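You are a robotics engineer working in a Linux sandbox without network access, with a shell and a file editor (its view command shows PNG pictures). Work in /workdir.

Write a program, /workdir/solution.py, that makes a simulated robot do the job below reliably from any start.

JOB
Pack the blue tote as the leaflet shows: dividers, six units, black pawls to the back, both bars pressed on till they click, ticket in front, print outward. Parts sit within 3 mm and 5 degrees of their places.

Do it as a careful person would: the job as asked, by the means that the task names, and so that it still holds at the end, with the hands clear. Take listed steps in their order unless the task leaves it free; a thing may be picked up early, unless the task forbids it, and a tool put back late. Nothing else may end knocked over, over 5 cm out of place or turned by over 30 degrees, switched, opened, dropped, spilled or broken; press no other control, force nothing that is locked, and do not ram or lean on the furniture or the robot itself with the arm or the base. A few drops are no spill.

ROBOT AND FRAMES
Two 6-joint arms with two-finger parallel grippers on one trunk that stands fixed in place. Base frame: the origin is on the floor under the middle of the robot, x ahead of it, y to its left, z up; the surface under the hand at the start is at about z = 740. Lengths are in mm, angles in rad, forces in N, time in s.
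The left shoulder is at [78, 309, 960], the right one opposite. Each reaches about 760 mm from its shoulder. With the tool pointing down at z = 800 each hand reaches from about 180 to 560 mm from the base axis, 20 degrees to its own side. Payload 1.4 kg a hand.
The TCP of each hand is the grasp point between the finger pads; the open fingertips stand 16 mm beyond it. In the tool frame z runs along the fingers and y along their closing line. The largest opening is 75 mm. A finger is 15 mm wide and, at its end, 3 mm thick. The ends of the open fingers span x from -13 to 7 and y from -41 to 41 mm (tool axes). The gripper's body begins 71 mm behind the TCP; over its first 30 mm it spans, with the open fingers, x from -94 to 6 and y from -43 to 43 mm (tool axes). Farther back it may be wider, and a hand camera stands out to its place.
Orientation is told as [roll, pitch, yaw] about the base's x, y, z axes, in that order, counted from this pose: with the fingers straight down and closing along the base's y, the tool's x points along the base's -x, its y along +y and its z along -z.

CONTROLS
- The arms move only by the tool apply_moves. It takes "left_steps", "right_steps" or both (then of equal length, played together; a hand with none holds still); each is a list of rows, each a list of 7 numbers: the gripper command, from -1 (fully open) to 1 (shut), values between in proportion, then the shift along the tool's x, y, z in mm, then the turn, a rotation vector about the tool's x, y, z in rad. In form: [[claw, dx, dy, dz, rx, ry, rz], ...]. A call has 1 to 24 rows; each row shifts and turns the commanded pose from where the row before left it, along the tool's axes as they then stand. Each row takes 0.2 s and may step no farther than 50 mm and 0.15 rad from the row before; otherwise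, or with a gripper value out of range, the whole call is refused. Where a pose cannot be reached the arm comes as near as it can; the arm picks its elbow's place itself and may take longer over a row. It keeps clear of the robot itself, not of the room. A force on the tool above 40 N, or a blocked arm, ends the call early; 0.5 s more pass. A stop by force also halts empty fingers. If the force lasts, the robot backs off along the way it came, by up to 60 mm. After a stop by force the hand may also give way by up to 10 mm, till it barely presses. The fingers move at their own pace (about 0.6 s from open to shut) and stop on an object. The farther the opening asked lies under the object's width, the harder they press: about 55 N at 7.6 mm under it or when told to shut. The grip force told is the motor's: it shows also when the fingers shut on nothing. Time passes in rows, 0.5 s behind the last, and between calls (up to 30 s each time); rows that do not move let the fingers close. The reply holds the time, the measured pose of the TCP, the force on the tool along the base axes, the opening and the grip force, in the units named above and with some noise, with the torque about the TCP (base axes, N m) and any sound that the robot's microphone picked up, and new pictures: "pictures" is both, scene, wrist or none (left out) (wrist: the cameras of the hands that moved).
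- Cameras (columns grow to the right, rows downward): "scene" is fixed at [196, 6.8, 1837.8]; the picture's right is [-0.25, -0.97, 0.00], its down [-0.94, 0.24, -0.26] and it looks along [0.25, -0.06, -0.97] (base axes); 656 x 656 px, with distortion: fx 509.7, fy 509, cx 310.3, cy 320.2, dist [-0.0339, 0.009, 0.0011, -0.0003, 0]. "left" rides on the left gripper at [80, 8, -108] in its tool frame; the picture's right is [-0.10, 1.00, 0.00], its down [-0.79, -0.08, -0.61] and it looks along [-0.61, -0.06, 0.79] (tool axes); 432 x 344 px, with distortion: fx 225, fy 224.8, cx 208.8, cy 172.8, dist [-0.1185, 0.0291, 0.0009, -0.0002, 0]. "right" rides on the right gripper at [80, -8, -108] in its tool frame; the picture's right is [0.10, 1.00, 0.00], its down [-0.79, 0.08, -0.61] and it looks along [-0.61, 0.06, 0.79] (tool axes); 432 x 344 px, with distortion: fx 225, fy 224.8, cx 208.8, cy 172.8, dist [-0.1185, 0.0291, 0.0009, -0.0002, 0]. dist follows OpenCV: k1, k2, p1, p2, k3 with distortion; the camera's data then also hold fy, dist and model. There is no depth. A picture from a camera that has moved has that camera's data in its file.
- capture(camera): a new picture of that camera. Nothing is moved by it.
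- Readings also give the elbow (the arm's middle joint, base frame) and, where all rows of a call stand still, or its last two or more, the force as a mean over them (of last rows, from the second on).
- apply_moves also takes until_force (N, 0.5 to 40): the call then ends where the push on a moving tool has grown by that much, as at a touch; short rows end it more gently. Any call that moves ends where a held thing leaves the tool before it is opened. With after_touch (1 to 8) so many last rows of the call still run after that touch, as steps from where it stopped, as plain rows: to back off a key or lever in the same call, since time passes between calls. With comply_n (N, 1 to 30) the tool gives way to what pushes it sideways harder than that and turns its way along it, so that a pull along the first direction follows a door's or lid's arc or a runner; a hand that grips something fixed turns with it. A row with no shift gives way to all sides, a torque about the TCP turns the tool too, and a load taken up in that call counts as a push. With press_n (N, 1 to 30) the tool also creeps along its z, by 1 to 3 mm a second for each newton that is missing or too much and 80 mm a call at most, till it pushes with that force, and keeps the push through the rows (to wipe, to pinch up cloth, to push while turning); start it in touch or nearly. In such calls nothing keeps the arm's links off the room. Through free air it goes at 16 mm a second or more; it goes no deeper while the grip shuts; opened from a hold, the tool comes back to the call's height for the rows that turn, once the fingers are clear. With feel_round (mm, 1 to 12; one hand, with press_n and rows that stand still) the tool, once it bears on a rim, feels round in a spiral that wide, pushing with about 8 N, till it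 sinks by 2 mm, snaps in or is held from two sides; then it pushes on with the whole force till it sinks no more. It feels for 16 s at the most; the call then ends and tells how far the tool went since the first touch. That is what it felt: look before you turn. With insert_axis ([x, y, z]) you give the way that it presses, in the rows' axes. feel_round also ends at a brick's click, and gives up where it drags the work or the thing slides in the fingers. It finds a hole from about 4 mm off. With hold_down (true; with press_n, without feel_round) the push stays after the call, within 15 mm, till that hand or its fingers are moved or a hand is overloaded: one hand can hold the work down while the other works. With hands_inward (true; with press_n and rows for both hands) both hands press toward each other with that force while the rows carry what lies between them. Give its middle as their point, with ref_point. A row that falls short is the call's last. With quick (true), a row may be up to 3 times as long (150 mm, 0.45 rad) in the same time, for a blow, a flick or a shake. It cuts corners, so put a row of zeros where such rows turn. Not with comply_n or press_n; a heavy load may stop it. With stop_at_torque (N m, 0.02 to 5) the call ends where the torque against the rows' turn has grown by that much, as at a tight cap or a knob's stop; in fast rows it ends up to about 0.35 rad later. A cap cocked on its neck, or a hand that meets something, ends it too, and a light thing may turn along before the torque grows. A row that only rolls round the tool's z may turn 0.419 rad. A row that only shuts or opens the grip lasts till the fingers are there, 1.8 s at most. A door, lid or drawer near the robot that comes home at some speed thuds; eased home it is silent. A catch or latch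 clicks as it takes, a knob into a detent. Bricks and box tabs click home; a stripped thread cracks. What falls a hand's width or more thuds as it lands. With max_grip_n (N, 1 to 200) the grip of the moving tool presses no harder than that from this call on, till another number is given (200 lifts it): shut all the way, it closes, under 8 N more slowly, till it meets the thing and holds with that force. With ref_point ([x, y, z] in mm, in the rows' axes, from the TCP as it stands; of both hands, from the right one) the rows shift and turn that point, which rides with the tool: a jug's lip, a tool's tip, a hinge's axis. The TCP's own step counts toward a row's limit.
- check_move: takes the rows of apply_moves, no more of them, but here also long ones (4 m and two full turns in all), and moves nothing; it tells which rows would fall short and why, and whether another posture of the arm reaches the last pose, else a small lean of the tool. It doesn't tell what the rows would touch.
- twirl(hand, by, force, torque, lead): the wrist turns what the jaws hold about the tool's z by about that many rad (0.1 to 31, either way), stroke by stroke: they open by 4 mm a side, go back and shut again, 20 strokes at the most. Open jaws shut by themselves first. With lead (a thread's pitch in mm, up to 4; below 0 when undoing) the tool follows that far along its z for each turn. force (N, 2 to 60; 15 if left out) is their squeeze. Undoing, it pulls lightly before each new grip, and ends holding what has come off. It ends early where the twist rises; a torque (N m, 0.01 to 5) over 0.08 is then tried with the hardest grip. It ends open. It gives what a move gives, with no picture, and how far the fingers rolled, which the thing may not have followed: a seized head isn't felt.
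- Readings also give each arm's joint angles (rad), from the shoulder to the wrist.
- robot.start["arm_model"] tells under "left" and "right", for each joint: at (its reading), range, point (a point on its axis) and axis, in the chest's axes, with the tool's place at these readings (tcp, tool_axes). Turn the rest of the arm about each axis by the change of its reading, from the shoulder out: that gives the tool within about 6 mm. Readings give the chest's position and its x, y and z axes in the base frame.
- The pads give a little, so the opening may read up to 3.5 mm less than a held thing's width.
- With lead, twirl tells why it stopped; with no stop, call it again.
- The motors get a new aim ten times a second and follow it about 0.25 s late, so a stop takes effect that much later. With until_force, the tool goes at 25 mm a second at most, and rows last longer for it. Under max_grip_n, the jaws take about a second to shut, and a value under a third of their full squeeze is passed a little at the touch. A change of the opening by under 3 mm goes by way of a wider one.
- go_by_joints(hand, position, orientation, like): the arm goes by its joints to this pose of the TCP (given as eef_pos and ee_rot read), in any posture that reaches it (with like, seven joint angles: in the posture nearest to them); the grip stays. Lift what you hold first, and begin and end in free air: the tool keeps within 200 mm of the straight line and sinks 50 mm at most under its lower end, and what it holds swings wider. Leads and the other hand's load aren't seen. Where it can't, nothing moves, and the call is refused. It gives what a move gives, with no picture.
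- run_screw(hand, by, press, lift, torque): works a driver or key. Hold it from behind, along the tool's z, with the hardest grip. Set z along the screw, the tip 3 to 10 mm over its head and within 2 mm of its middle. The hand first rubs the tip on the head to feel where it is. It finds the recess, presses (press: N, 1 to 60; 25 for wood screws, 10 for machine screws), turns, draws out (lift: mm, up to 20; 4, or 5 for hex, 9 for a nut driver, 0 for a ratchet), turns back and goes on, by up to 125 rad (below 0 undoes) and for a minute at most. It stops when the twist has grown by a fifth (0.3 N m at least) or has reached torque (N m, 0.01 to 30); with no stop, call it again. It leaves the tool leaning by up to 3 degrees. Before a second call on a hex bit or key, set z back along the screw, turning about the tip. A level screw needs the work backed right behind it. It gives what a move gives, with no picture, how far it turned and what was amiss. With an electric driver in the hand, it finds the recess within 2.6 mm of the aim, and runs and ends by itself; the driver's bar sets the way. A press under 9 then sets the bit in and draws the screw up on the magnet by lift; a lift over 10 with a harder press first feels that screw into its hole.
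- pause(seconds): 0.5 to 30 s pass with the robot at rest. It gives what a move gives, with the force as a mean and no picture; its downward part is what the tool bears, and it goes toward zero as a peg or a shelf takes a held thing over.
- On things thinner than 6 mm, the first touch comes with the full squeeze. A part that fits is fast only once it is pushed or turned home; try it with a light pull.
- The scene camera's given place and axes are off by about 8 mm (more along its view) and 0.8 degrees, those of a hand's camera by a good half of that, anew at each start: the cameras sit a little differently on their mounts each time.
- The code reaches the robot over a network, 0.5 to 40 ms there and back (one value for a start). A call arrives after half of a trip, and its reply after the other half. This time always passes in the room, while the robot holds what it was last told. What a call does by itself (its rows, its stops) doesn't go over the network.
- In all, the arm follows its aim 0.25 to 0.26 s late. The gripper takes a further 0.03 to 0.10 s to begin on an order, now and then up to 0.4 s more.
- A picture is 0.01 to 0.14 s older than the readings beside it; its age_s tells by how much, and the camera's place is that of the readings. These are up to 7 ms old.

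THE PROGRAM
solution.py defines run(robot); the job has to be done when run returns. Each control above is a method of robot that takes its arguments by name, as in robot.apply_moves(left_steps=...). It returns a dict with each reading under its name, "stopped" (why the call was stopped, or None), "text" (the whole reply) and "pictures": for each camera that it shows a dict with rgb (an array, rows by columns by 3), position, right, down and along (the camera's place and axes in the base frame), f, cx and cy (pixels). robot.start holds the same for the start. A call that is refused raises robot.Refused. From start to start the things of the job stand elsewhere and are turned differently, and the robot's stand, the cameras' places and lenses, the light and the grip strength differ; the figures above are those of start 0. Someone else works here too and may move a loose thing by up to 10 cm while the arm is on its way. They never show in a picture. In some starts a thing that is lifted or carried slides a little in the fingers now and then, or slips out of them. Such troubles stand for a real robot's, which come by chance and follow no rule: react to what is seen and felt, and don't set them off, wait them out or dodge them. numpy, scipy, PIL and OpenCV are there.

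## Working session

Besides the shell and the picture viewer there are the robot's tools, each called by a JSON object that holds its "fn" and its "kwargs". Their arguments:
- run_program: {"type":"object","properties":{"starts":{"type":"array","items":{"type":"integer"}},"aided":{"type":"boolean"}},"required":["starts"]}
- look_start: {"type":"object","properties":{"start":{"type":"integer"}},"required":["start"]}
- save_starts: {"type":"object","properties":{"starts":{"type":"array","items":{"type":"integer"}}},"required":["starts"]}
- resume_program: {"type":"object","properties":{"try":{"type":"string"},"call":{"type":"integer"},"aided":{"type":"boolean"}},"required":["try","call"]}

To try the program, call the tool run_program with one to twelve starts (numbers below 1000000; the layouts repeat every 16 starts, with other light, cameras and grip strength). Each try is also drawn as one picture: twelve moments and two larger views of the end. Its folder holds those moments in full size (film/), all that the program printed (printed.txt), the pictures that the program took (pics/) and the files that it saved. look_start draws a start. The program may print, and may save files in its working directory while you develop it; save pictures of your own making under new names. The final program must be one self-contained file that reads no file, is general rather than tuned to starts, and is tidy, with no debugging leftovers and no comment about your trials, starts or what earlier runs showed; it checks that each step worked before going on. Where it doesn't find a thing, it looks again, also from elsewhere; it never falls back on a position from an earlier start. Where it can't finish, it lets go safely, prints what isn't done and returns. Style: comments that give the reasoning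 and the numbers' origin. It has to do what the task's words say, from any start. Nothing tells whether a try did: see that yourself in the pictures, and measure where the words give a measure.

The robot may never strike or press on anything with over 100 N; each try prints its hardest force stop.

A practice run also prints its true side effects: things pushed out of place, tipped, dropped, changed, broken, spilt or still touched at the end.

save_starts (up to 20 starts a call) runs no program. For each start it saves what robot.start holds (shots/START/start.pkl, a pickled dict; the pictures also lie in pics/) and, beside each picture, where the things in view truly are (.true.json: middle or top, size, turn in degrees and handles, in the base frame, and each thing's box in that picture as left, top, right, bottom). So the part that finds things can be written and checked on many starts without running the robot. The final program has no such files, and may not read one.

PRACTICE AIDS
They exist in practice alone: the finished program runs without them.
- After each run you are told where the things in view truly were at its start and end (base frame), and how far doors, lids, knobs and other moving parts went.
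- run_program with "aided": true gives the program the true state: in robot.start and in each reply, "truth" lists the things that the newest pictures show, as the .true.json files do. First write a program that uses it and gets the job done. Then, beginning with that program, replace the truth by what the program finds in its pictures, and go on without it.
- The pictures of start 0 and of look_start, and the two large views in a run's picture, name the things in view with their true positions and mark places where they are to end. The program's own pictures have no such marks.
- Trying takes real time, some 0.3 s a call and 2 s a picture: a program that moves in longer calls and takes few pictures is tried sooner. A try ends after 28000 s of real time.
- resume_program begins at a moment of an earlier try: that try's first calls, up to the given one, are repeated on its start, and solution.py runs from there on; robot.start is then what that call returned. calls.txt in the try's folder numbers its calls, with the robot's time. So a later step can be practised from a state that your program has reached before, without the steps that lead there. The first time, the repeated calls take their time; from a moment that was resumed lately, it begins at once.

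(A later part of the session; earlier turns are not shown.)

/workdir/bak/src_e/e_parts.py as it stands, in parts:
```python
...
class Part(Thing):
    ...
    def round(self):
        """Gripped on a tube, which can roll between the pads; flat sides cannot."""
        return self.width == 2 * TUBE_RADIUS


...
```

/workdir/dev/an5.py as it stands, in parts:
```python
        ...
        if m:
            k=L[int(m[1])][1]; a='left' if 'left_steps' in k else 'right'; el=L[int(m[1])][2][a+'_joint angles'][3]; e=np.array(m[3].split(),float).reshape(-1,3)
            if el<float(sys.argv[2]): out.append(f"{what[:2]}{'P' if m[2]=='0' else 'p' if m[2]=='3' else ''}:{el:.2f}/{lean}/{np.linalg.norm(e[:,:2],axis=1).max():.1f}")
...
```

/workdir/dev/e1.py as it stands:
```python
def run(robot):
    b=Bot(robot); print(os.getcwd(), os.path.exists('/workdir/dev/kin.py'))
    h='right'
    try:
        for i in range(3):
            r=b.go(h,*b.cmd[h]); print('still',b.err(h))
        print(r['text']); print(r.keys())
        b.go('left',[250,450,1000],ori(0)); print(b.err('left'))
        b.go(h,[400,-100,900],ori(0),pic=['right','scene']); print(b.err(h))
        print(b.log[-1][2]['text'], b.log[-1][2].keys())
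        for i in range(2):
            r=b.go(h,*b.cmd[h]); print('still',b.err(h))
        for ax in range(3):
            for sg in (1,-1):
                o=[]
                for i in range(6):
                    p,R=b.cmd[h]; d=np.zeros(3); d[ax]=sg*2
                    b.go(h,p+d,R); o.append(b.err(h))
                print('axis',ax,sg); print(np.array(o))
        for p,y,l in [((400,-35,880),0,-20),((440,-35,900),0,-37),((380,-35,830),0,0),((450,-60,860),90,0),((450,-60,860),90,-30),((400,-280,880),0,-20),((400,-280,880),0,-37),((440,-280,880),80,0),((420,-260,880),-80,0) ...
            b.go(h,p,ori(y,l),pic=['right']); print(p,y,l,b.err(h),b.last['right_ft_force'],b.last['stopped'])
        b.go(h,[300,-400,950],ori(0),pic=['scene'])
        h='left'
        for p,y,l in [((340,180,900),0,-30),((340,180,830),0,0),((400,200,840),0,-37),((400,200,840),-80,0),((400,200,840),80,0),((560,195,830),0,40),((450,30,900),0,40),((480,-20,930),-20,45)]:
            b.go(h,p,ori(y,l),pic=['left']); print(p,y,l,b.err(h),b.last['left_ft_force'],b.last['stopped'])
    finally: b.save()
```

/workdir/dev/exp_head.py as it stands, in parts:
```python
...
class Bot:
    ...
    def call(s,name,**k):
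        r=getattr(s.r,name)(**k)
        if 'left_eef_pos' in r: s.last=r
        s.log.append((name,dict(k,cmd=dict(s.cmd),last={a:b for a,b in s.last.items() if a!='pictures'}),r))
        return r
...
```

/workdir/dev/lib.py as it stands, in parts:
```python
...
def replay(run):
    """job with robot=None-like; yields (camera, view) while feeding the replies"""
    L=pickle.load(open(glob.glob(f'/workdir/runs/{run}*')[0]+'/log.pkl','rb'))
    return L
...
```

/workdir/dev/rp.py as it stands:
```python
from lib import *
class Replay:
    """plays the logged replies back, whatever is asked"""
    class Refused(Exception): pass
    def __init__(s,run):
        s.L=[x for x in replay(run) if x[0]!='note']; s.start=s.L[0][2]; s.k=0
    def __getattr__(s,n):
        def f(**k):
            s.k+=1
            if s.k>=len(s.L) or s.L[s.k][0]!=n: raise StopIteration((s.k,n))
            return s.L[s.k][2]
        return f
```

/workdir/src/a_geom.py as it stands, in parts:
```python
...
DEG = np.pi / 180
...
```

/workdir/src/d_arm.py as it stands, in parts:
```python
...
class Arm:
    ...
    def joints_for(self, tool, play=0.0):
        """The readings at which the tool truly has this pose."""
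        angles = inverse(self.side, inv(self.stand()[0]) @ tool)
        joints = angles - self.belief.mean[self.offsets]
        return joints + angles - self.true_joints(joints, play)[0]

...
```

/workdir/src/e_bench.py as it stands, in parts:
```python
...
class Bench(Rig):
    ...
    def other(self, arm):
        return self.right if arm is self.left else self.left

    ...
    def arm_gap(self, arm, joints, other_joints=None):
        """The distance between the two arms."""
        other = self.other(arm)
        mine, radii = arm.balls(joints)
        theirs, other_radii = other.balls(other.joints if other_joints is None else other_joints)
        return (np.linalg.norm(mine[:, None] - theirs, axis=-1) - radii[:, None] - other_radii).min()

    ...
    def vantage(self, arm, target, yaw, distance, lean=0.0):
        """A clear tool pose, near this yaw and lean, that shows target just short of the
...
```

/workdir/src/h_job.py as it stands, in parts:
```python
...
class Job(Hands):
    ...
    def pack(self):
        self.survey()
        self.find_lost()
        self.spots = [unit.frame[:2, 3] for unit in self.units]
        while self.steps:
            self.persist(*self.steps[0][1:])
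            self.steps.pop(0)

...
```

```bash
cd /workdir/dev && cat > t.py <<'E'
from lib import *
np.set_printoptions(precision=3,suppress=True,linewidth=170)
L=[x for x in replay('029_start50') if x[0]!='note']
for k in range(378,390):
    n,a,r=L[k]
    if n=='capture': continue
    print(k,n,np.round(r['left_eef_pos']),np.array(r['left_joint angles']),r['left_ft_force'],r['left_gripper_width'],len(a.get('left_steps',[])))
E
python t.py; sed -n 1,209p ../src/a_geom.py | grep -n "def joint_margin" -A14; grep -n "^LIMITS\|^RANGE\|^JOINT" ../src/a_geom.py
```

```text
378 apply_moves [598. 192. 866.] [0.063 1.107 0.    0.649 1.264 1.381 1.759] [-1.7, -0.2, -0.4] 40.6 1
379 apply_moves [609. 190. 821.] [0.063 1.222 0.    0.599 1.206 1.375 1.759] [7.9, 0.1, -0.4] 40.6 6
381 apply_moves [616. 189. 809.] [0.065 1.19  0.    0.716 1.073 1.377 1.759] [-2.4, 0.3, 0.0] 40.6 7
382 apply_moves [618. 190. 804.] [0.063 1.199 0.    0.724 1.049 1.375 1.761] [2.4, -0.2, -1.3] 40.6 4
383 apply_moves [616. 190. 810.] [0.065 1.19  0.    0.714 1.075 1.377 1.761] [2.7, 0.5, 0.5] 40.6 4
384 apply_moves [617. 190. 809.] [0.063 1.19  0.    0.717 1.063 1.375 1.761] [1.9, -0.4, 0.1] 40.6 4
385 apply_moves [618. 190. 802.] [0.063 1.211 0.    0.702 1.065 1.375 1.761] [1.2, -0.9, -1.5] 40.6 6
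386 apply_moves [618. 190. 803.] [0.063 1.211 0.    0.702 1.066 1.375 1.761] [2.3, -0.1, -0.5] 24.6 1
387 apply_moves [638. 189. 847.] [0.063 1.206 0.    0.559 1.126 1.374 1.761] [-0.7, -0.2, 3.3] 24.6 11
388 go_by_joints [635. 188. 837.] [0.063 1.216 0.    0.571 1.121 1.374 1.761] [-6.2, 0.5, -2.7] 24.6 0
389 apply_moves [459.  90. 894.] [0.403 0.815 0.    1.021 1.222 1.504 0.649] [0.3, -0.3, 1.0] 24.4 24
133:def joint_margin(joints):
134-    """How far the joints stay inside the range used here (rad; below 0: outside).
135-
136-    0.04 rad at each end is left for the command's lead over the friction.
137-    """
138-    inside = np.minimum(joints - JOINT_LOW, JOINT_HIGH - joints).min(-1) - 0.04
139-    return np.minimum(inside, joints[..., 2] - ELBOW_LOW)
140-
141-
142-def gravity_torques(tool, points, directions):
143-    """Torque of the arm's own weight at each joint (N m), from rough link masses."""
144-    centres = [(points[1] + points[2]) / 2, (points[2] + points[3]) / 2, points[4],
145-               place(tool, (-35, 0, -100))]
146-    torques = np.zeros(6)
147-    for centre, mass, last in zip(centres, (1.4, 1.0, 0.8, 0.7), (2, 3, 4, 6)):
86:JOINT_LOW = np.array([-2.58, -1.535, 0.035, -1.535, 0.035, -2.059])
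87:JOINT_HIGH = np.array([3.01, 2.059, 3.054, 1.535, 3.106, 2.059])
```

```bash
cd /workdir/dev && sed -n 76,160p ../src/a_geom.py; cat > t.py <<'E'
from lib import *
np.set_printoptions(precision=3,suppress=True,linewidth=170)
L=[x for x in replay('029_start50') if x[0]!='note']
for k in (378,379,381,387):
    print(k); print(np.array(L[k][1]['left_steps']))
print(L[387][2]['text'][:300])
E
python t.py
```

```text
    """Tool axes with a level closing line; a positive lean points the fingers ahead."""
    return rot((0, 0, yaw)) @ rot((0, -lean, 0)) @ DOWN


# Link sizes: robot.start["arm_model"] turned back to all readings zero.
UPPER_ARM = 264.0
FOREARM = np.hypot(60.0, 245.0)
FOREARM_BEND = np.arctan2(60.0, 245.0)
WRIST_LINK = 74.0
WRIST_IN_TOOL = np.array([-44.0, 0.0, -166.3])  # where the last two axes cross
JOINT_LOW = np.array([-2.58, -1.535, 0.035, -1.535, 0.035, -2.059])
JOINT_HIGH = np.array([3.01, 2.059, 3.054, 1.535, 3.106, 2.059])
# A straight elbow (0.24) spans 516 mm. At 0.52 the span is 511 mm, and the
# command can still lead the joint by its friction.
ELBOW_LOW = 0.52


def shoulder(side):
    return np.array([60.0, 300.0 * side, 960.0])


def forward(side, joints):
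    """The tool's pose, and a point on and the direction of each joint's axis."""
    steps = [(0, 0, 0), (20, 0, 0), (0, 0, UPPER_ARM), (-60, 0, 245), (0, 0, WRIST_LINK), (0, 0, 0)]
    local = [(0, 0, -side), (0, 1, 0), (0, 1, 0), (0, 1, 0), (-side, 0, 0), (0, 1, 0)]
    at, axes = shoulder(side), np.eye(3)
    points, directions = np.zeros((6, 3)), np.zeros((6, 3))
    for k in range(6):
        at = at + axes @ steps[k]
        points[k], directions[k] = at, axes @ local[k]
        axes = axes @ rot(np.multiply(local[k], joints[k]))
    axes = axes @ np.array([[1, 0, 0], [0, 0, -side], [0, side, 0]])
    return pose(at - axes @ WRIST_IN_TOOL, axes), points, directions


def inverse(side, tool):
    """Joint angles with the elbow up, for one pose or an array of them. Beyond reach the
    elbow's angle falls below its range."""
    wrist = tool[..., :3, :3] @ WRIST_IN_TOOL + tool[..., :3, 3] - shoulder(side)
    swing = np.arctan2(wrist[..., 1], wrist[..., 0])
    out = np.stack([np.cos(swing), np.sin(swing), 0 * swing], -1)
    x, z = tool[..., :3, 0], tool[..., :3, 2]
    aside = np.arcsin(np.clip(z[..., 1] * out[..., 0] - z[..., 0] * out[..., 1], -1, 1))
    pitch = np.arctan2((z * out).sum(-1), z[..., 2]) % (2 * np.pi)
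    ahead = (wrist * out).sum(-1) - 20 - WRIST_LINK * np.sin(pitch)
    above = wrist[..., 2] - WRIST_LINK * np.cos(pitch)
    cosine = (ahead**2 + above**2 - UPPER_ARM**2 - FOREARM**2) / (2 * UPPER_ARM * FOREARM)
    bend = np.arccos(np.clip(cosine, -1, 1))
    lift = np.arctan2(ahead, above) - np.arctan2(
        FOREARM * np.sin(bend), UPPER_ARM + FOREARM * np.cos(bend))
    elbow = bend + FOREARM_BEND
    level = np.cos(pitch)[..., None] * out - np.sin(pitch)[..., None] * UP
    roll = np.arctan2((np.cross(level, x) * z).sum(-1), (level * x).sum(-1))
    return np.stack([-side * swing, lift, elbow - np.maximum(cosine - 1, 0), pitch - lift - elbow,
                     np.pi / 2 + side * aside, -side * roll], -1)


def joint_margin(joints):
    """How far the joints stay inside the range used here (rad; below 0: outside).

    0.04 rad at each end is left for the command's lead over the friction.
    """
    inside = np.minimum(joints - JOINT_LOW, JOINT_HIGH - joints).min(-1) - 0.04
    return np.minimum(inside, joints[..., 2] - ELBOW_LOW)


def gravity_torques(tool, points, directions):
    """Torque of the arm's own weight at each joint (N m), from rough link masses."""
    centres = [(points[1] + points[2]) / 2, (points[2] + points[3]) / 2, points[4],
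               place(tool, (-35, 0, -100))]
    torques = np.zeros(6)
    for centre, mass, last in zip(centres, (1.4, 1.0, 0.8, 0.7), (2, 3, 4, 6)):
        lever = centre - points[:last]
        torques[:last] += 9.81e-3 * mass * (
            lever[:, 0] * directions[:last, 1] - lever[:, 1] * directions[:last, 0])
    return torques


# ----------------------------------------------------------------------------
# One Kalman filter for everything that is not known exactly
# ----------------------------------------------------------------------------


class Belief:
    """Mean and covariance of all unknowns: the arms' errors and the things' poses.
378
[[-0.099  0.     0.     0.     0.     0.     0.   ]]
379
[[ -0.099  -3.912  -9.314  30.581   0.017   0.005   0.004]
 [ -0.099   1.788  -3.238  10.658   0.006   0.022   0.002]
 [ -0.099  -0.582  -1.37    4.212   0.004   0.001   0.001]
 [ -0.099   0.      0.      0.      0.      0.      0.   ]
 [ -0.099   0.      0.      0.      0.      0.      0.   ]
 [ -0.099  -0.55    2.324 -13.451  -0.001  -0.02   -0.001]]
381
[[-0.099  1.84  -6.483  0.643  0.034  0.008  0.007]
 [-0.099  1.172 -0.095  7.269  0.013 -0.016  0.011]
 [-0.099 -0.43  -0.712  3.744  0.008  0.001  0.002]
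 [-0.099 -0.153 -0.239  1.316  0.003  0.     0.001]
 [-0.099  0.     0.     0.     0.     0.     0.   ]
 [-0.099  0.     0.     0.     0.     0.     0.   ]
 [-0.099 -6.076  7.529 12.31  -0.042  0.009 -0.017]]
387
[[  1.     10.008 -10.834 -38.754   0.038   0.007   0.007]
 [  1.      3.157  -1.462 -14.224   0.      0.      0.   ]
 [  1.     -7.299  12.897  23.922  -0.071  -0.014  -0.014]
 [  1.      2.472  -0.996 -11.283  -0.     -0.     -0.   ]
 [  1.      2.033  -0.729  -9.363  -0.     -0.     -0.   ]
 [  1.      1.745  -0.589  -8.078   0.005   0.001   0.001]
 [  1.     11.004  -9.984 -45.086   0.081   0.016   0.016]
 [  1.      0.51   -0.35   -2.193   0.003   0.001   0.001]
 [  1.      0.      0.      0.      0.      0.      0.   ]
 [  1.      0.      0.      0.      0.      0.      0.   ]
 [  1.     -5.469   4.041  23.307  -0.031  -0.006  -0.006]]
clock: 693.7
left_eef_pos: [637.7, 188.6, 847.0]
left_ee_rot: [-0.217, 0.235, 1.648]
left_ft_force: [-0.7, -0.2, 3.3]
left_moment: [0.14, -0.04, 0.04]
left_gripper_width: 24.6
left_finger_force: 52.8
left_joint angles: [0.063, 1.206, 0.0, 0.559, 1.126, 1.374, 1.761]
left_elbow: [325.8, 283.8, 1054.7
```

```bash
cd /workdir && grep -n "TROUBLE" runs/029_start46/log.txt runs/029_start42/log.txt | cut -c1-160; n=$(grep -n "TROUBLE the unit is not" runs/029_start46/log.txt | head -1 | cut -d: -f1); sed -n $((n-4)),$((n+10))p runs/029_start46/log.txt | cut -c1-190; echo; n=$(grep -n "TROUBLE the bar" runs/029_start42/log.txt | head -1 | cut -d: -f1); sed -n $((n-22)),$((n+1))p runs/029_start42/log.txt | cut -c1-190
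```

```text
runs/029_start46/log.txt:359:[367 652s] TROUBLE the unit is not where it was
runs/029_start42/log.txt:475:[448 784s] TROUBLE the bar does not go in
[362 643s] SITS True [ 1.1 -0.3 -0. ] r[0.  0.  1.1]
[362 643s] TRUTH unit [605.0, 4.0, 771.0] -179.0 0 [744.0, 798.0] tote ([552.0, -85.0], -90.0) | est [57.4 88.6  4. ] r[0.  0.  1.1]
[362 643s] PICK left unit [554.9 246.9] -177 tip [-1.1 -6.4 42.8] lean -30
[367 652s] see#143 False unit:0.01 doubt 3.7 [ 0. -0.  0.] r[-0. -0.  0.]
[367 652s] TROUBLE the unit is not where it was
[367 652s] SEARCH unit [554.9 246.9 740. ] r[  -0.    -0.  -176.9]
[371 660s] see#144 True tote:0.80 doubt 1.2
[374 666s] see#145 True tote:0.85 doubt 0.7
[378 676s] see#146 False  doubt 0.0
[378 676s] choose unit False 
[382 688s] see#147 True unit:0.82 doubt 2.6 [1.7 1.5 0. ] r[-0.   0.   3.6]
[382 688s] FOUND [526.4 160.3 740. ] r[  -0.    -0.  -161.4]
[382 688s] TRUTH unit [532.0, 171.0, 767.0] 20.0 0 [740.0, 794.0] tote [] | est [-24.9 254.9   0.3] r[   0.1   -0.  -161.2]
[382 688s] PICK left unit [526.4 160.3] -161 tip [ 0.4 -0.  34.1] lean 10
[386 700s] see#148 True unit:0.91 tote:0.87 doubt 4.5 [-0.4 -0.   0. ] r[-0.   0.1  1.1]

[430 750s]   width 16.9
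[438 770s] see#170 True tote:0.76 doubt 0.9 [-0.2  0.1 -0.2] r[ 0.   0.  -0.1]
[438 770s] see#171 True tote:0.75 doubt 2.8 [ 0.4 -0.6  0.2] r[-0.  0. -0.]
[438 770s] see#172 True bar:0.82 doubt 4.0 [ 0.8  0.1 -0.3] r[-0.   0.2  0. ]
[438 770s] see#173 True bar:0.64 doubt 4.3 [-0.2  0.1  0.6] r[-0.   0.1 -0. ]
[438 770s]   load True [-0.3 88.  95.4] r[-0.2  0.7  0.1] inhand [-0.6  0.1  0.3 -0.   0.3 -0. ]
[439 774s]   move right by [  0.8   2.2 -16.5] err [-1.3 -1.3 -4.9] r[-0.3  0.6  0.2] F [ 0.8  0.6 -0.8] 
[441 774s] see#174 True tote:0.75 doubt 0.6 [-0.  -0.2  0. ] r[-0.   0.  -0.1]
[441 774s] see#175 True tote:0.85 doubt 1.6 [-0.1  1.   0.7] r[ 0.1 -0.1 -0. ]
[441 774s] see#176 True bar:0.77 doubt 1.4 [ 0.  -0.1  0. ] r[ 0.   0.1 -0. ]
[441 774s] see#177 True bar:0.63 doubt 3.1 [-0.  0.  0.] r[-0.  0. -0.]
[441 774s]   load True [-1.3 88.9 74.8] r[0.  0.5 0.3] inhand [-0.6  0.   0.1  0.   0.4 -0. ]
[443 777s]   aim True in 2: 1.6 -> [ 0.1 -0.   0.   0.1  0.1 -0.  -0.1 -0.1 -0. ]
[444 779s]   land 1 err [-0.6 -0.5 -2.8 -0.6 -0.8 -1.9] F [-2.2 -3.1 -2. ] 
[445 781s]   move right by [  0.5   0.7 -11.9] err [ 1.1 -0.8 11.2] r[-0.4 -0.8 -0.4] F [-1.9 -1.7  2. ] 
[445 781s]   lowered False -5 [ 1.5 -2.2  8.7  1.5 -0.7  5.5] F [-1.9 -1.7  2. ]
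[447 781s] see#178 True tote:0.80 doubt 0.6 [-0.1 -0.1 -0.1] r[ 0.  0. -0.]
[447 781s] see#179 True tote:0.77 doubt 1.6 [-0.3 -0.4 -1.5] r[ 0.1  0.1 -0. ]
[447 781s] see#180 True bar:0.89 doubt 2.0 [-0.3 -0.1 -0.3] r[-0.  0. -0.]
[447 781s] see#181 True bar:0.78 doubt 3.6 [-0.1  0.   0.2] r[-0.  -0.1  0. ]
[447 781s]   load True [ 0.6 88.5 73. ] r[-0.6 -1.  -0.3] inhand [-0.5  0.1 -0.2  0.   0.3 -0. ]
[448 784s]   move right by [ 0.  0. 27.] err [-0.6  0.3  1. ] r[-0.1 -0.   0.2] F [-0.6 -1.6 -1. ] 
[448 784s] TROUBLE the bar does not go in
[452 786s] see#182 True tote:0.77 doubt 0.6 [ 0.1 -0.1  0.1] r[-0.  0.  0.]
```

```bash
cd /workdir && n=$(grep -n "TROUBLE the short" runs/029_start50/log.txt | head -1 | cut -d: -f1); sed -n $((n-30)),$((n+38))p runs/029_start50/log.txt | grep -v "see#" | cut -c1-170; echo; n=$(grep -n "TROUBLE the long" runs/029_start47/log.txt | head -1 | cut -d: -f1); sed -n $((n-32)),$((n+1))p runs/029_start47/log.txt | grep -v "see#" | cut -c1-170
```

```text
[125 266s]   move right by [ 3.4  2.1 12.1] err [-1.8 -0.8 -1.1] r[-0.4  0.3  0. ] F [-0.1  0.9 -0.2] 
[127 266s]   load True [-1.1 45.3 69.4] r[ 0.4 -0.4  0.1] inhand [-0.8 -0.1 -1.8 -0.1  0.2 -0.1]
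[129 270s]   aim True in 2: 3.2 -> [ 0.3 -0.1  0.   0.3 -0.  -0.  -0.  -0.  -0. ]
[130 272s]   land 1 err [-0.2  0.3  1.2 -0.2  0.4  0.9] F [-1.7 -2.  -1.5] 
[131 274s]   move right by [ 0.2 -0.3 -5. ] err [0.6 1.  0. ] r[ 0.1 -0.   0. ] F [-1.  -0.8 -1.1] 
[132 275s]   move right by [-0.6 -1.   0. ] err [0.7 1.  0.1] r[ 0.1 -0.  -0. ] F [-1.5 -2.1 -0.9] 
[133 277s]   move right by [-0.7 -1.  -5. ] err [ 1.1  0.8 -0.1] r[ 0.1 -0.2 -0. ] F [ 1.9  1.3 -0.3] 
[134 278s]   move right by [-1.1 -0.8  0.1] err [1.2 1.3 0.2] r[ 0.2 -0.2 -0. ] F [-1.5 -1.8 -0.7] 
[135 280s]   move right by [-1.2 -1.3 -4.9] err [1.2 1.2 0.4] r[ 0.3 -0.5 -0. ] F [ 0.1 -0.2 -0.5] 
[136 282s]   move right by [-1.2 -1.2  0.2] err [1.4 1.  0.1] r[ 0.3 -0.4 -0. ] F [-2.3 -3.1 -1.6] 
[137 284s]   move right by [-1.4 -1.  -4.8] err [1.4 1.1 2. ] r[ 0.2 -0.4 -0. ] F [ 0.  -1.4 -1.1] 
[138 285s]   move right by [-1.4 -1.1  0.2] err [ 1.3  0.9 -0.2] r[ 0.2 -0.4 -0. ] F [ 0.1  0.4 -0.2] 
[139 287s]   move right by [-1.3 -0.9 -4.8] err [1.6 1.2 2.4] r[ 0.3 -0.4 -0. ] F [ 0.5  0.4 -0.3] 
[140 288s]   move right by [-1.6 -1.2  0.2] err [ 1.6  1.2 -0. ] r[ 0.3 -0.4  0. ] F [ 0.9 -0.3 -1.3] 
[141 290s]   move right by [-1.6 -1.2 -4.8] err [1.5 1.1 3.1] r[ 0.3 -0.4  0. ] F [-0.1  0.3 -0.3] 
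[142 292s]   move right by [-1.5 -1.1  0.2] err [ 1.5  1.  -0. ] r[ 0.3 -0.4 -0.1] F [-1.2 -0.9 -1.4] 
[143 294s]   move right by [-1.5 -1.  -4.8] err [1.4 1.1 4.6] r[ 0.3 -0.4 -0. ] F [1.4 0.9 1.3] 
[144 295s]   move right by [-1.4 -1.1  0.2] err [ 1.4  1.  -0.1] r[ 0.3 -0.4 -0. ] F [-0.7 -0.6 -1.1] 
[145 297s]   move right by [-1.4 -1.  -6.6] err [1.6 1.2 6.3] r[ 0.3 -0.5 -0. ] F [-0.4 -0.7  0.8] 
[145 297s]   lowered False 30.0 [ 2.   1.4 37.5  2.   1.5 35.6] F [-0.4 -0.7  0.8]
[147 297s]   load True [ 3.5 45.2 41.9] r[ 0.3 -0.8 -0.2] inhand [-1.5 -0.1 -2.  -0.1 -0.  -0. ]
[148 300s]   move right by [ 0.   0.  44.5] err [-3.8 -3.3 -1. ] r[-0.9  1.  -0. ] F [ 2.   1.6 -0.6] 
[148 300s] TROUBLE the short divider does not go in
[152 304s]   load True [ 0.2 42.1 84.4] r[-0.6  0.1 -0.4] inhand [-1.3 -0.2 -1.4 -0.1 -0.1 -0. ]
[153 306s]   move right by [  1.3   3.3 -14.5] err [-4.1 -2.7 -2. ] r[-0.4  1.   0. ] F [ 1.8  2.5 -0.3] 
[155 306s]   load True [-1.9 44.1 68.1] r[0.4 0.4 0. ] inhand [-1.5 -0.2 -1.  -0.1  0.2  0. ]
[162 317s]   aim False in 7: 3.8 -> [ 0.7  0.1  0.1  0.7  0.4 -0.1  0.3 -0.2 -0.1]
[163 319s]   land 1 err [-1.   0.1 -0.6 -1.  -0.4  0.2] F [-0.2  0.  -1. ] 
[164 320s]   move right by [ 0.8 -0.  -0.1] err [-0.1  0.8  0.4] r[0.1 0.  0.1] F [ 0.6  0.7 -0.4] 
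[165 322s]   move right by [ 0.1 -0.8 -5. ] err [-0.3 -0.  -0.7] r[0. 0. 0.] F [-1.1 -1.9 -0.1] 
[166 324s]   move right by [ 0.3  0.  -5. ] err [-0.3  0.  -0.9] r[ 0.1 -0.1  0.1] F [-1.2 -1.5 -1. ] 
[167 326s]   move right by [ 0.3 -0.  -5. ] err [0.  0.2 1.6] r[0.  0.1 0.1] F [ 0.3  0.1 -0.4] 
[168 327s]   move right by [-0.  -0.2 -5. ] err [ 0.3  0.4 -0.7] r[-0.1  0.2 -0. ] F [-1.   0.1 -1.3] 
[169 329s]   move right by [-0.3 -0.4 -5.6] err [-0.3 -0.1 -1. ] r[0. 0. 0.] F [-1.6 -1.6 -1.1] 
[169 329s]   lowered True 30.0 [-0.3  0.  28.9 -0.3 -0.1 29.1] F [-1.6 -1.6 -1.1]
[170 331s]   move right by [  0.3   0.1 -14. ] err [ 0.   0.  -1.3] r[-0.1  0.1  0. ] F [-0.5 -1.1 -0.1] 
[171 334s]   move right by [ -0.   -0.  -14.1] err [ 0.2 -0.3  1.4] r[-0. -0. -0.] F [-0.5  1.1  0.7] 
[172 335s]   move right by [-0.2  0.3 -6.1] err [ 0.1 -0.   5.7] r[-0. -0. -0.] F [1.6 1.1 2.9] 
[172 335s]   lowered True -5 [ 0.1 -0.1  0.7  0.1  0.   0.7] F [1.6 1.1 2.9]
[174 335s]   load True [ 0.6 44.   5.5] r[-0.1 -0.4 -0.2] inhand [-1.8 -0.2 -1.2 -0.  -0.2  0. ]
[176 340s]   move right by [ 0.  0. 55.] err [-0.6 -0.2  1.5] r[-0.2  0.2  0.1] F [2.6 2.5 0.1] 
[179 341s] INSERTED True
[179 341s] TRUTH short divider [449.0, 8.0, 769.0] 0.0 0 [744.0, 794.0] tote ([450.0, -37.0], -90.0) | est [-0.  44.5  5.9] r[ 0.  -0.4  0. ]
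[179 341s] PICK right short divider [ 474.9 -227.7] 0 tip [20.   0.  29.7] lean 15

[53 130s]   width 1.9
[59 143s]   load True [-0.8 -3.6 80.3] r[ 0.4  0.6 90. ] inhand [ 0.9 -0.  -1.6 -0.  -0.5 -0. ]
[60 146s]   move right by [  1.8   4.6 -10.9] err [-1.3 -0.6 -1. ] r[-0.1  0.3 -0.1] F [1.4 1.1 0.8] 
[62 146s]   load True [ 1.6  2.2 69.5] r[ 0.2 -0.8 90. ] inhand [ 0.2 -0.  -1.5 -0.  -0.6 -0. ]
[65 150s]   aim True in 3: 0.6 -> [ 0.5 -0.4  0.   0.4 -0.4 -0.   0.1 -0.2 -0. ]
[66 152s]   land 1 err [-0.6  0.4  0.1 -0.4  0.4  0. ] F [-3.2 -2.4  0.3] 
[67 154s]   move right by [ 0.5 -0.4 -5. ] err [-0.8 -0.7 -1.7] r[ 0.1 -0.2 -0.1] F [ 0.2  0.6 -0.3] 
[68 156s]   move right by [ 0.8  0.7 -5. ] err [ 3.4  3.2 -0.6] r[ 0.2 -0.4  0.1] F [ 5.2  3.4 -0.9] 
[69 157s]   move right by [-3.4 -3.2  0.1] err [2.9 2.8 0.3] r[ 0.4 -0.7  0. ] F [ 1.1  2.7 -0.6] 
[70 159s]   move right by [-2.9 -2.8 -4.9] err [2.7 1.7 1.7] r[ 0.6 -0.7 -0. ] F [-0.8 -1.9 -1.2] 
[71 160s]   move right by [-2.7 -1.7  0.2] err [ 1.4  0.7 -2. ] r[ 0.2 -0.2 -0. ] F [7.3 5.8 0.3] 
[72 162s]   move right by [-1.4 -0.7 -5. ] err [0.3 0.1 3.1] r[ 0.3 -0.3 -0. ] F [-2.7 -1.9 -0.4] 
[73 164s]   move right by [-0.3 -0.1 -4.9] err [0.5 0.5 4.6] r[ 0.1 -0.2  0. ] F [-3.9 -2.5 -0.9] 
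[74 166s]   move right by [-0.5 -0.5 -7. ] err [0.1 1.4 4.7] r[0.6 0.  0.2] F [-7.7 -4.6 -3. ] 
[74 166s]   lowered True 30.0 [-0.2  1.8 36.   0.4  1.8 33.8] F [-7.7 -4.6 -3. ]
[75 167s]   move right by [-0.1 -1.4  0.2] err [-0.1  1.2  0.4] r[0.5 0.1 0.1] F [-4.9 -3.1 -1.9] 
[76 169s]   move right by [  0.1  -1.2 -13.8] err [ 1.5  1.8 11.7] r[ 0.7 -0.3  0. ] F [1.  0.1 2.7] 
[76 169s]   lowered False -5 [ 1.7  2.3 34.6  1.7  2.3 31.9] F [1.  0.1 2.7]
[78 169s]   load True [ 1.6  3.1 39.5] r[ 0.7 -0.8 90.3] inhand [-0.3 -0.1 -1.6 -0.1 -0.6 -0.1]
[79 172s]   move right by [ 0.   0.  47.4] err [ -8.1  -6.6 -17.9] r[-2.2  2.7 -0.1] F [-4.8 -3.6 -6.3] 
[79 172s] TROUBLE the long divider does not go in
[80 175s]   move right by [ 0.  0. 50.] err [-1.9 -3.2 14.8] r[ 1.  -2.2 -0.2] F [-10.7  -6.4  -3.9] 
```

```bash
cd /workdir && sed -n 95,215p src/b_shapes.py
```

```text
        return points[np.unique(np.round(points / 3), axis=0, return_index=True)[1]]

    def distance(self, points):
        """A lower bound of each point's distance from the shape (below 0: inside)."""
        heights = points @ self.planes[:, :3].T + self.planes[:, 3]
        return np.maximum.reduceat(heights, self.firsts, 1).min(1)


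def ring(x, y, radius, count):
    angles = np.arange(count) * 2 * np.pi / count
    return np.c_[x + radius * np.cos(angles), y + radius * np.sin(angles)]


def finger_shape(sign, carriage):
    """A finger in the tool's frame, at opening 0: a blade that thickens toward its root.

    The corners were triangulated from the hand cameras' pictures at several openings.
    The finger on the camera's side has its carriage in front.
    """
    shape, mirror = Shape(), np.array([1, sign, 1])
    tip, bend = (6, 2.9, 16.5), (6.3, 7.5, -10.9)
    knee, top = ((5.5, 24, -48.5), (3.1, 25.7, -68)) if carriage else ((6.4, 24.9, -53.1), (6.4, 25, -61.2))
    heel, flank, root = (-7, -0.3, 14), (-29.4, 1, -10.9), (-75, 3.6, -62)
    shape.hull(mirror * [tip, (6, 0, 16.5), heel, (-7, 2.4, 14), bend, (6.3, 0, -10.9), flank,
                         (-29.4, 6.5, -10.9)], "black")
    shape.hull(mirror * [bend, (6.3, 0, -10.9), flank, knee, top, (top[0], 2, top[2]), root,
                         (-75, *top[1:]), (-75, 2, top[2])], "black")
    for start, end in ((tip, bend), (bend, knee), (knee, top), (heel, root), (top, (-30, *top[1:]))):
        trim = 0.1 * np.subtract(end, start)
        shape.line(mirror * (start + trim), mirror * (end - trim), spacing=3)
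    if carriage:
        shape.box((1, 5), (-35 * sign, 20 * sign), (-70, -61.6), "black")
        shape.line((5, -35 * sign, -70), (5, -35 * sign, -66), spacing=2)
    return shape


def palm_shape(side):
    """The gripper's body (sizes from the task), the wrist, and the camera on its stalk."""
    shape = Shape()
    shape.box((-94, 1), (-43, 43), (-101, -70.5), "black")
    shape.line((1, -32 * side, -70.5), (1, -5 * side, -70.5), spacing=3)
    shape.cylinder(-44, 0, 33, (-200, -101), "black")
    shape.box((-20, 80), (8 * side - 9, 8 * side + 9), (-132, -116), "black")
    shape.hull(place(pose((80, 8 * side, -108), rot((0, -0.657, 0))),
                     list(itertools.product((-14, 14), (-14, 14), (-26, -1)))), "black")
    return shape


TABLE_Z = 740.0  # given in the task

# The tote, measured on close-up pictures. Its frame lies in the middle of its
# underside, x toward the back (the leaflet), y to the left.
TOTE_X, TOTE_Y, TOTE_RIM = 106.0, 134.4, 64.0
WALL, FLOOR = 2.5, 4.0
SLOT_Y, SLOT_TOP, POCKET_TOP = 44.5, 58.0, 55.0
SOCKET_X, SOCKET_Y = 114.0, 89.0


def tote_shape():
    shape = Shape()
    shape.box((-TOTE_X, TOTE_X), (-TOTE_Y, TOTE_Y), (0, FLOOR), "blue")
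    in_x, in_y = TOTE_X - WALL, TOTE_Y - WALL
    for s in (1, -1):
        shape.box((s * in_x, s * TOTE_X), (-TOTE_Y, TOTE_Y), (0, TOTE_RIM), "blue")
        shape.box((-TOTE_X, TOTE_X), (s * in_y, s * TOTE_Y), (0, TOTE_RIM), "blue")
        shape.line((s * TOTE_X, -128, TOTE_RIM), (s * TOTE_X, 128, TOTE_RIM), 1.5, 8)
        shape.line((s * in_x, -126, TOTE_RIM), (s * in_x, 126, TOTE_RIM), 0.5, 8)
        shape.line((-98, s * in_y, TOTE_RIM), (98, s * in_y, TOTE_RIM), 0.5, 8)
        shape.box((-70, 70), (s * TOTE_Y, s * 144.6), (59, TOTE_RIM), "blue")  # the handle
        shape.line((-66, s * 144.6, TOTE_RIM), (66, s * 144.6, TOTE_RIM), 0.7, 8)
        shape.box((-112, -TOTE_X), (s * 32, s * 41), (10, POCKET_TOP), "blue")  # the pocket's side
        shape.box((-5, 5), (s * 126.5, s * in_y), (FLOOR, SLOT_TOP), "blue")  # ribs
        for t in (1, -1):
            shape.box((s * 98, s * in_x), (t * 39.5, t * 49.5), (FLOOR, SLOT_TOP), "blue")
            shape.line((t * 74, s * TOTE_Y, TOTE_RIM), (t * 102, s * TOTE_Y, TOTE_RIM), 0.7, 7)
            shape.line((t * 70, s * 137, TOTE_RIM), (t * 70, s * 143, TOTE_RIM), 0.4, 3)
            shape.line((s * 105.7, t * 134.1, 10), (s * 105.7, t * 134.1, 58), 0.3, 8)
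            shape.cylinder(s * SOCKET_X, t * SOCKET_Y, 8.2, (48, TOTE_RIM), "blue")
            shape.circle(s * SOCKET_X, t * SOCKET_Y, TOTE_RIM, 8.2)
            shape.circle(s * SOCKET_X, t * SOCKET_Y, TOTE_RIM, 4.1, 0.7, 12)
    shape.box((-112, -TOTE_X), (-41, 41), (10, 19), "blue")
    return shape


# A unit's frame lies under its tube, x toward the side of the pawl.
UNIT_LEGS, UNIT_BODY, UNIT_TOP, UNIT_RADIUS, TUBE_RADIUS = 15.8, 28.5, 54.0, 32.3, 12.6
PAWL = (28.3, -18.8)


def unit_shape():
    shape, radius = Shape(), UNIT_RADIUS
    angles = np.linspace(-np.pi / 2, np.pi / 2, 13)
    arc = radius * np.c_[np.cos(angles), np.sin(angles)]
    front = np.array([(-38.2, radius), (-43.7, 18), (-45.2, 0), (-44.7, -20), (-49.3, -radius)])
    shape.prism(np.r_[arc, front[:4], [(-44.7, -radius)]], (UNIT_LEGS, UNIT_BODY), "white")
    shape.prism([front[3], front[4], (-40, -radius)], (UNIT_LEGS, UNIT_BODY), "white")
    front = np.c_[[np.interp(np.arange(13) / 3, range(5), column) for column in front.T]].T
    for z, weight in ((UNIT_BODY, 1.0), (UNIT_LEGS, 0.5)):
        for outline in (arc[:7], arc[6:], front):
            shape.curve(np.c_[outline, np.full(len(outline), z)], weight)
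        for s in (1, -1):
            shape.line((-34, s * radius, z), (-2, s * radius, z), weight, 4)
    for (x, y), top, outer, inner in (((0, 0), UNIT_TOP + 0.5, TUBE_RADIUS, 10.65), (PAWL, 35.9, 13.5, 11.7)):
        shape.cylinder(x, y, outer, (UNIT_BODY, top), "white")
        shape.cylinder(x, y, inner, (top - 1, top + 0.05), "grey")  # the dark hollow
        shape.circle(x, y, top, outer, 0.5)
        shape.circle(x, y, top, inner)
    shape.cylinder(*PAWL, 8.5, (35, 36.0), "black")
    return shape


# The frames of dividers and ticket lie in the middle of their lower edges, x along them.
LONG, SHORT, DIVIDER_HEIGHT, DIVIDER_THICKNESS = 262.0, 205.0, 50.0, 3.0
TICKET_SIZE, TICKET_THICKNESS = 74.0, 2.0


def divider_shape(length):
    """The long divider has two notches from above, a short one has one from below."""
    shape, end, half, top = Shape(), length / 2, DIVIDER_THICKNESS / 2, DIVIDER_HEIGHT
    notches = [-SLOT_Y, SLOT_Y] if length == LONG else [0.0]
    mouth = top if length == LONG else 0.0
```

```bash
cd /workdir && n=$(grep -n "PICK right ticket\|PICK left ticket" runs/029_start48/log.txt | head -1 | cut -d: -f1); sed -n "$n,\$p" runs/029_start48/log.txt | cut -c1-170 | head -60; cat dev/lib.py | head -30; cat dev/sub.py dev/ed.py
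```

```text
[569 947s] PICK right ticket [ 425.6 -295.1] 90 tip [ 0.   0.  54.6] lean 5
[574 956s] see#224 True ticket:0.93 tote:0.88 rack:1.00 doubt 2.9 [ 0.4 -0.4 -0.1] r[-0.1  0.  -0.3]
[576 959s]   move right by [  1.3   0.2 -44.8] err [0.6 0.3 1. ] r[-0.  -0.1  0.2] F [1.5 0.3 0.2] 
[577 959s] see#225 True ticket:0.84 tote:0.85 rack:1.00 doubt 1.3 [0.2 0.7 0.1] r[0.  0.  0.1]
[578 961s]   move right by [  0.6   0.  -30.1] err [ 0.4 -0.1 -0.2] r[0.1 0.1 0.1] F [ 1.  -0.5 -0.4] 
[578 961s]   aim True in 0: 0.4 -> [-0.4  0.  -0.  -0.1 -0.  -0. ]
[579 963s]   land 0 err [ 0.7 -0.2  1.1] F [0.7 0.1 0.3] 
[581 967s]   move right by [ 0.  0. 78.] err [-0.1  0.6 -0.9] r[ 0.  -0.   0.1] F [ 0.2 -0.4  0.4] 
[581 967s]   width 0.6
[586 978s] see#226 True tote:0.98 doubt 1.7 [-0.1  0.6  0.2] r[0.1 0.  0.1]
[586 978s] see#227 True ticket:0.93 doubt 1.1 [0.1 2.3 0.9] r[0.5 0.  0.1]
[586 978s]   load True [-114.3   14.1   85.9] r[ 11.4 -12.5  89.5] inhand [-2.5 -0.1 -0.1 -0.1 -0.5 -0.1]
[587 981s]   move right by [  0.9  -1.1 -30.3] err [1.2 1.  1.6] r[ 0.2 -0.3 -0.3] F [1.2 0.7 0.3] 
[588 981s] see#228 True tote:0.97 doubt 1.5 [0.1 0.2 0. ] r[0. 0. 0.]
[588 981s] see#229 False ticket:0.54 doubt 0.5 [0. 0. 0.] r[-0. -0.  0.]
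[588 981s] see#230 False ticket:0.54 doubt 0.8 [0. 0. 0.] r[-0. -0.  0.]
[588 981s] TROUBLE the ticket is not seen in the hand
[589 984s]   move right by [ 0.  0. 50.] err [-0.3 -0.   0.8] r[ 0.1 -0.1 -0.1] F [-0.7 -0.9 -1.1] 
[592 986s] see#231 True tote:0.99 doubt 1.3 [-0.1 -0.  -0.1] r[-0.  0.  0.]
[592 986s] see#232 True ticket:0.78 doubt 0.8 [0.  3.3 1.2] r[ 1.8 -0.1  0. ]
[592 986s]   load True [-112.    17.2   87.2] r[ 12.4 -13.8  89.6] inhand [-5.9 -0.1 -0.1 -0.  -2.3 -0.1]
[593 988s]   move right by [ -1.3  -2.4 -30.9] err [-1.1 -0.6 -0.6] r[-0.  0.  0.] F [-1.2 -1.1 -0.7] 
[594 988s] see#233 True tote:1.00 doubt 1.4 [-0. -0. -0.] r[-0.  0. -0.]
[594 988s] see#234 True ticket:0.66 doubt 0.5 [ 0.  -0.2  0. ] r[-0.3 -0.  -0. ]
[594 988s]   load True [-113.3   12.4   54.9] r[ 10.6 -12.4  90.6] inhand [-5.7 -0.1 -0.2  0.  -1.9 -0.2]
[597 1000s]   move right by [ 3.7  3.9 -0. ] err [-3.8 -1.7  0.2] r[-0.2  0.6 -0.1] F [-0.9  0.  -0.2] 
[598 1003s]   move right by [  3.8   1.7 -14. ] err [-3.6 -2.2  1.1] r[-0.4  1.  -0.1] F [0.6 0.8 0.7] 
[599 1004s]   move right by [ 3.6  2.2 -0. ] err [-3.5 -2.2  0.3] r[-0.4  1.  -0.1] F [ 0.8  1.  -0.3] 
[600 1006s]   move right by [  3.5   2.2 -16.2] err [-4.1 -1.5  0.3] r[-0.6  1.  -0. ] F [-0.6 -0.4 -0.9] 
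[600 1006s]   lowered True -5 [-5.3 -2.2 -5.2 -5.3 -2.2 -4.4] F [-0.6 -0.4 -0.9]
[601 1006s] see#235 True tote:0.97 doubt 2.0 [ 0.7 -0.1  0.1] r[ 0. -0. -0.]
[601 1006s] see#236 True ticket:0.73 doubt 0.5 [-0.  -0.  -0.2] r[-0. -0.  0.]
[601 1006s]   load True [-113.    -1.3    8.9] r[ 0.3  1.2 90. ] inhand [-5.7 -0.1 -0.   0.  -1.9 -0.2]
[603 1010s]   move right by [ 0.  0. 55.] err [-0.6  0.3  1. ] r[ 0.1 -0.2  0.1] F [-0.6  0.3  0. ] 
[605 1011s] see#237 True tote:0.94 doubt 1.3 [ 0.6 -1.1 -0.3] r[-0.1  0.  -0.1]
[605 1011s] see#238 False ticket:0.19 doubt 2.3 [ 0.  0. -0.] r[-0. -0.  0.]
[605 1011s] SEARCH ticket [441.9 -82.7 754.4] r[ 0.1  0.1 90.1]
[611 1028s] see#239 True tote:0.70 rack:0.94 doubt 1.2
[615 1035s] see#240 True tote:0.89 rack:1.00 doubt 1.5
[618 1042s] see#241 True tote:0.71 rack:0.95 doubt 0.8
[618 1042s] choose ticket False 
[625 1057s] see#242 True tote:0.77 doubt 0.7
[628 1060s] see#243 True tote:0.85 doubt 0.7
[631 1065s] see#244 True tote:0.89 doubt 0.6
[635 1072s] see#245 True tote:0.79 doubt 0.8
[638 1077s] see#246 True tote:0.77 doubt 0.7
[644 1090s] see#247 True tote:0.86 doubt 0.7
[644 1090s] TRUTHS [([440.0, -103.0, 777.0], -91.0, 3)]
[644 1090s] TROUBLE the ticket was not found
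[644 1090s] SEARCH ticket [441.9 -82.7 754.4] r[ 0.1  0.1 90.1]
[650 1106s] see#248 True tote:0.70 rack:0.95 doubt 0.8
[654 1113s] see#249 True tote:0.90 rack:0.99 doubt 1.1
[657 1120s] see#250 True tote:0.71 rack:0.96 doubt 0.7
[657 1120s] choose ticket False 
[664 1135s] see#251 True tote:0.82 doubt 0.6
[667 1139s] see#252 True tote:0.85 doubt 0.7
[670 1144s] see#253 True tote:0.91 doubt 0.6
[674 1151s] see#254 True tote:0.80 doubt 0.7
[677 1155s] see#255 True tote:0.75 doubt 0.6
[683 1169s] see#256 True tote:0.85 doubt 0.7
import os,glob
os.environ.setdefault('OMP_NUM_THREADS','1'); os.environ.setdefault('OPENBLAS_NUM_THREADS','1')
import pickle,time
for _f in sorted(glob.glob('/workdir/src/[a-z]_*.py')): exec(compile(open(_f).read(),_f,'exec'))
np.set_printoptions(precision=2,suppress=True,linewidth=170)
from data import views,sheet,grid
def overlay(view,sc=2,flip=True):
    e=view.fit.edges; im=cv2.resize(view.image.astype(np.uint8),None,fx=sc,fy=sc,interpolation=cv2.INTER_CUBIC)
    for p,g,m,n in zip(e.pixels,getattr(view.fit,'good',[]),getattr(view.fit,'miss',[]),e.normal):
        cv2.circle(im,tuple(int(round(x)) for x in (p+.5)*sc-.5),1,(0,255,0) if g else (255,0,0),-1)
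    return im[::-1,::-1] if flip and im.shape[0]!=im.shape[1] else im
def shots(run):
    L=pickle.load(open(f'/workdir/runs/{run}/log.pkl','rb')); out=[]; note=None; last=L[0][2]
    for n,k,r in L:
        if n=='note': note=k
        elif n=='capture':
            p=dict(r['pictures'][k['camera']]); p.update(note); p['last']=last; out.append(p)
        else: last=r
    return out,L[0][2]
class Fake:
    def __init__(s,start): s.start=start
def up(p): return p['rgb'][::-1,::-1]
def replay(run):
    """job with robot=None-like; yields (camera, view) while feeding the replies"""
    L=pickle.load(open(glob.glob(f'/workdir/runs/{run}*')[0]+'/log.pkl','rb'))
    return L
def feed(j,L):
    for n,k,r in L[1:]:
        if n=='note': continue
        if n=='capture':
def sub(f,a,b,n=1):
    f='/workdir/'+f; s=open(f).read(); assert s.count(a)>=1,(f,a); open(f,'w').write(s.replace(a,b) if n==0 else s.replace(a,b,n))
def between(f,a,b,new):
    f='/workdir/'+f; s=open(f).read(); i=s.index(a); j=s.index(b,i) if b else len(s); open(f,'w').write(s[:i]+new+s[j:])
from sub import *
f='src/g_hands.py'
sub(f,'''The pinch is askew to the body, so it has to be light."""''','''The pinch is askew to the body, so it has to be light.
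        False if there is no room for that."""''')
sub(f,'''            raise Trouble("a unit is out of reach")''','''            return False''')
sub(f,'''        arm.set_opening(OPEN)
        self.find_lost()

    def watch''','''        arm.set_opening(OPEN)
        self.find_lost()
        return True

    def watch''')
f='src/h_job.py'
sub(f,'''            if not inside and min(self.rate(arm, unit, unit.frame).min() for arm in self.arms.values()) == np.inf:
                self.draw_nearer(unit)
                return False
''','''            # A rate over 1.9 means a hand that leans by 55 degrees on an all but straight arm.
            awkward = min(self.rate(hand, unit, unit.frame).min() for hand in self.arms.values()) > 1.9
            if awkward and abs(place(inv(self.tote.frame), unit.frame[:3, 3])[1]) > TOTE_Y and self.draw_nearer(unit):
                return False
''')
f='src/a_geom.py'
sub(f,'import collections\n','''"""Packs the blue tote: long divider, two short ones, six units, two bars, ticket.

The arms' readings are off by degrees and their joints stick, while the slots leave about a
millimetre. So one Kalman filter holds the errors of arms and cameras together with the poses of
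all things, and every picture updates it by fitting the things' edges. Each part is looked at
before it is gripped, in the hand over its place, and again after it is let go; a step that has
not worked is repeated from what is then seen. Lengths are in mm, angles in rad.
"""

import collections
''')
```

```bash
cd /workdir/dev && cat > t.py <<'E'
from rp import *
import sys
class Stop(Exception): pass
class J(Job):
    def watch(s,arm,tools,target,yaw):
        if arm.held is not s.ticket: return Job.watch(s,arm,tools,target,yaw)
        w,post=s.other(arm),[arm.joints_for(t) for t in tools]
        for turn in (0,20,40,60,-20):
            row=[]
            for d in (230,260,300,340,380,420):
                v=s.vantage(w,target,yaw+turn*DEG*arm.side,d,30*DEG)
                row.append(None if v is None else (round(min(s.arm_gap(w,w.joints_for(v),q) for q in post)),round(np.degrees(np.arctan2(-v[1,0],-v[0,0])))))
            print(turn,row)
        raise Stop
r=Replay(sys.argv[1]); j=J(r)
try: j.pack()
except Stop: pass
except BaseException as e: print('ERR',repr(e),r.k)
E
(time python t.py 029_start48) 2>&1 | tail -12
```

```text
0 [(-82, -20), (-56, -20), (-18, -20), (-9, -20), (7, -20), (28, -20)]
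20 [(-83, -40), (-65, -40), (-36, -40), (-1, -40), (31, -40), (61, -40)]
40 [(-93, -60), (-84, -60), (-53, -60), (-16, -60), (17, -60), (53, -60)]
60 [(-110, -80), (-101, -80), (-65, -80), (-28, -80), (7, -80), (44, -80)]
-20 [(-81, 0), (-54, 0), (-24, 0), (-29, 0), (-28, 0), (-17, 0)]

real	1m25.059s
user	1m24.268s
sys	0m0.800s
```

```bash
cd /workdir/dev && cat > t.py <<'E'
from rp import *
import sys
class Stop(Exception): pass
class J(Job):
    def watch(s,arm,tools,target,yaw):
        if arm.held is not s.ticket: return Job.watch(s,arm,tools,target,yaw)
        w,post=s.other(arm),[arm.joints_for(t) for t in tools]
        for lean in (30,50,65):
          for turn in (0,20,40):
            row=[]
            for d in (230,260,300,340,380,420):
                v=s.vantage(w,target,yaw+turn*DEG*arm.side,d,lean*DEG)
                row.append(None if v is None else (round(min(s.arm_gap(w,w.joints_for(v),q) for q in post)),round(np.degrees(np.arctan2(-v[1,0],-v[0,0]))),round(np.degrees(np.arccos(-v[2,2])))))
            print(lean,turn,row)
        raise Stop
r=Replay(sys.argv[1]); j=J(r)
try: j.pack()
except Stop: pass
except BaseException as e: print('ERR',repr(e),r.k)
E
(python t.py 029_start48 > /tmp/a.txt 2>&1 &  python t.py 029_start45 > /tmp/b.txt 2>&1; wait); sleep 5; cat /tmp/a.txt /tmp/b.txt
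```

```text
30 0 [(-82, -20, 30), (-56, -20, 30), (-18, -20, 30), (-9, -20, 30), (7, -20, 30), (28, -20, 30)]
30 20 [(-83, -40, 30), (-65, -40, 30), (-36, -40, 30), (-1, -40, 30), (31, -40, 30), (61, -40, 30)]
30 40 [(-93, -60, 30), (-84, -60, 30), (-53, -60, 30), (-16, -60, 30), (17, -60, 30), (53, -60, 30)]
50 0 [(-22, -20, 50), (3, -20, 50), (38, -20, 50), (74, -20, 50), (106, -20, 50), (129, -20, 50)]
50 20 [(-42, -40, 50), (-18, -40, 50), (17, -40, 50), (53, -40, 50), (91, -40, 50), (128, -40, 50)]
50 40 [(-83, -60, 40), (-37, -60, 50), (-1, -60, 50), (36, -60, 50), (74, -60, 50), (112, -60, 50)]
65 0 [(1, -20, 65), (30, -20, 65), (68, -20, 65), (105, -20, 65), (143, -20, 65), (181, -20, 65)]
65 20 [(-10, -40, 65), (14, -40, 65), (48, -40, 65), (85, -40, 65), (101, -40, 55), (139, -40, 55)]
65 40 [(-73, -60, 45), (-3, -60, 65), (32, -60, 65), (69, -60, 65), (107, -60, 65), (123, -60, 55)]
30 0 [(-79, -20, 30), (-57, -20, 30), (-25, -20, 30), (11, -20, 30), (49, -20, 30), (87, -20, 30)]
30 20 [(-85, -40, 30), (-71, -40, 30), (-38, -40, 30), (-2, -40, 30), (37, -40, 30), (74, -40, 30)]
30 40 [(-98, -60, 30), (-84, -60, 30), (-50, -60, 30), (-12, -60, 30), (27, -60, 30), (71, -45, 30)]
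50 0 [(-26, -20, 50), (0, -20, 50), (37, -20, 50), (75, -20, 50), (113, -20, 50), (87, -20, 30)]
50 20 [(-66, -40, 40), (-23, -55, 50), (15, -55, 50), (53, -55, 50), (67, -40, 40), (74, -40, 30)]
50 40 [(-79, -60, 40), (-25, -60, 50), (13, -60, 50), (50, -60, 50), (56, -60, 40), (71, -45, 30)]
65 0 [(4, -5, 65), (33, -5, 65), (49, -20, 55), (86, -20, 55), (96, -20, 45), None]
65 20 [(-53, -40, 45), (-28, -40, 45), (27, -55, 55), (64, -55, 55), (83, -40, 45), None]
65 40 [(-66, -60, 45), (-39, -60, 45), (48, -60, 65), (62, -60, 55), (73, -60, 45), None]
```

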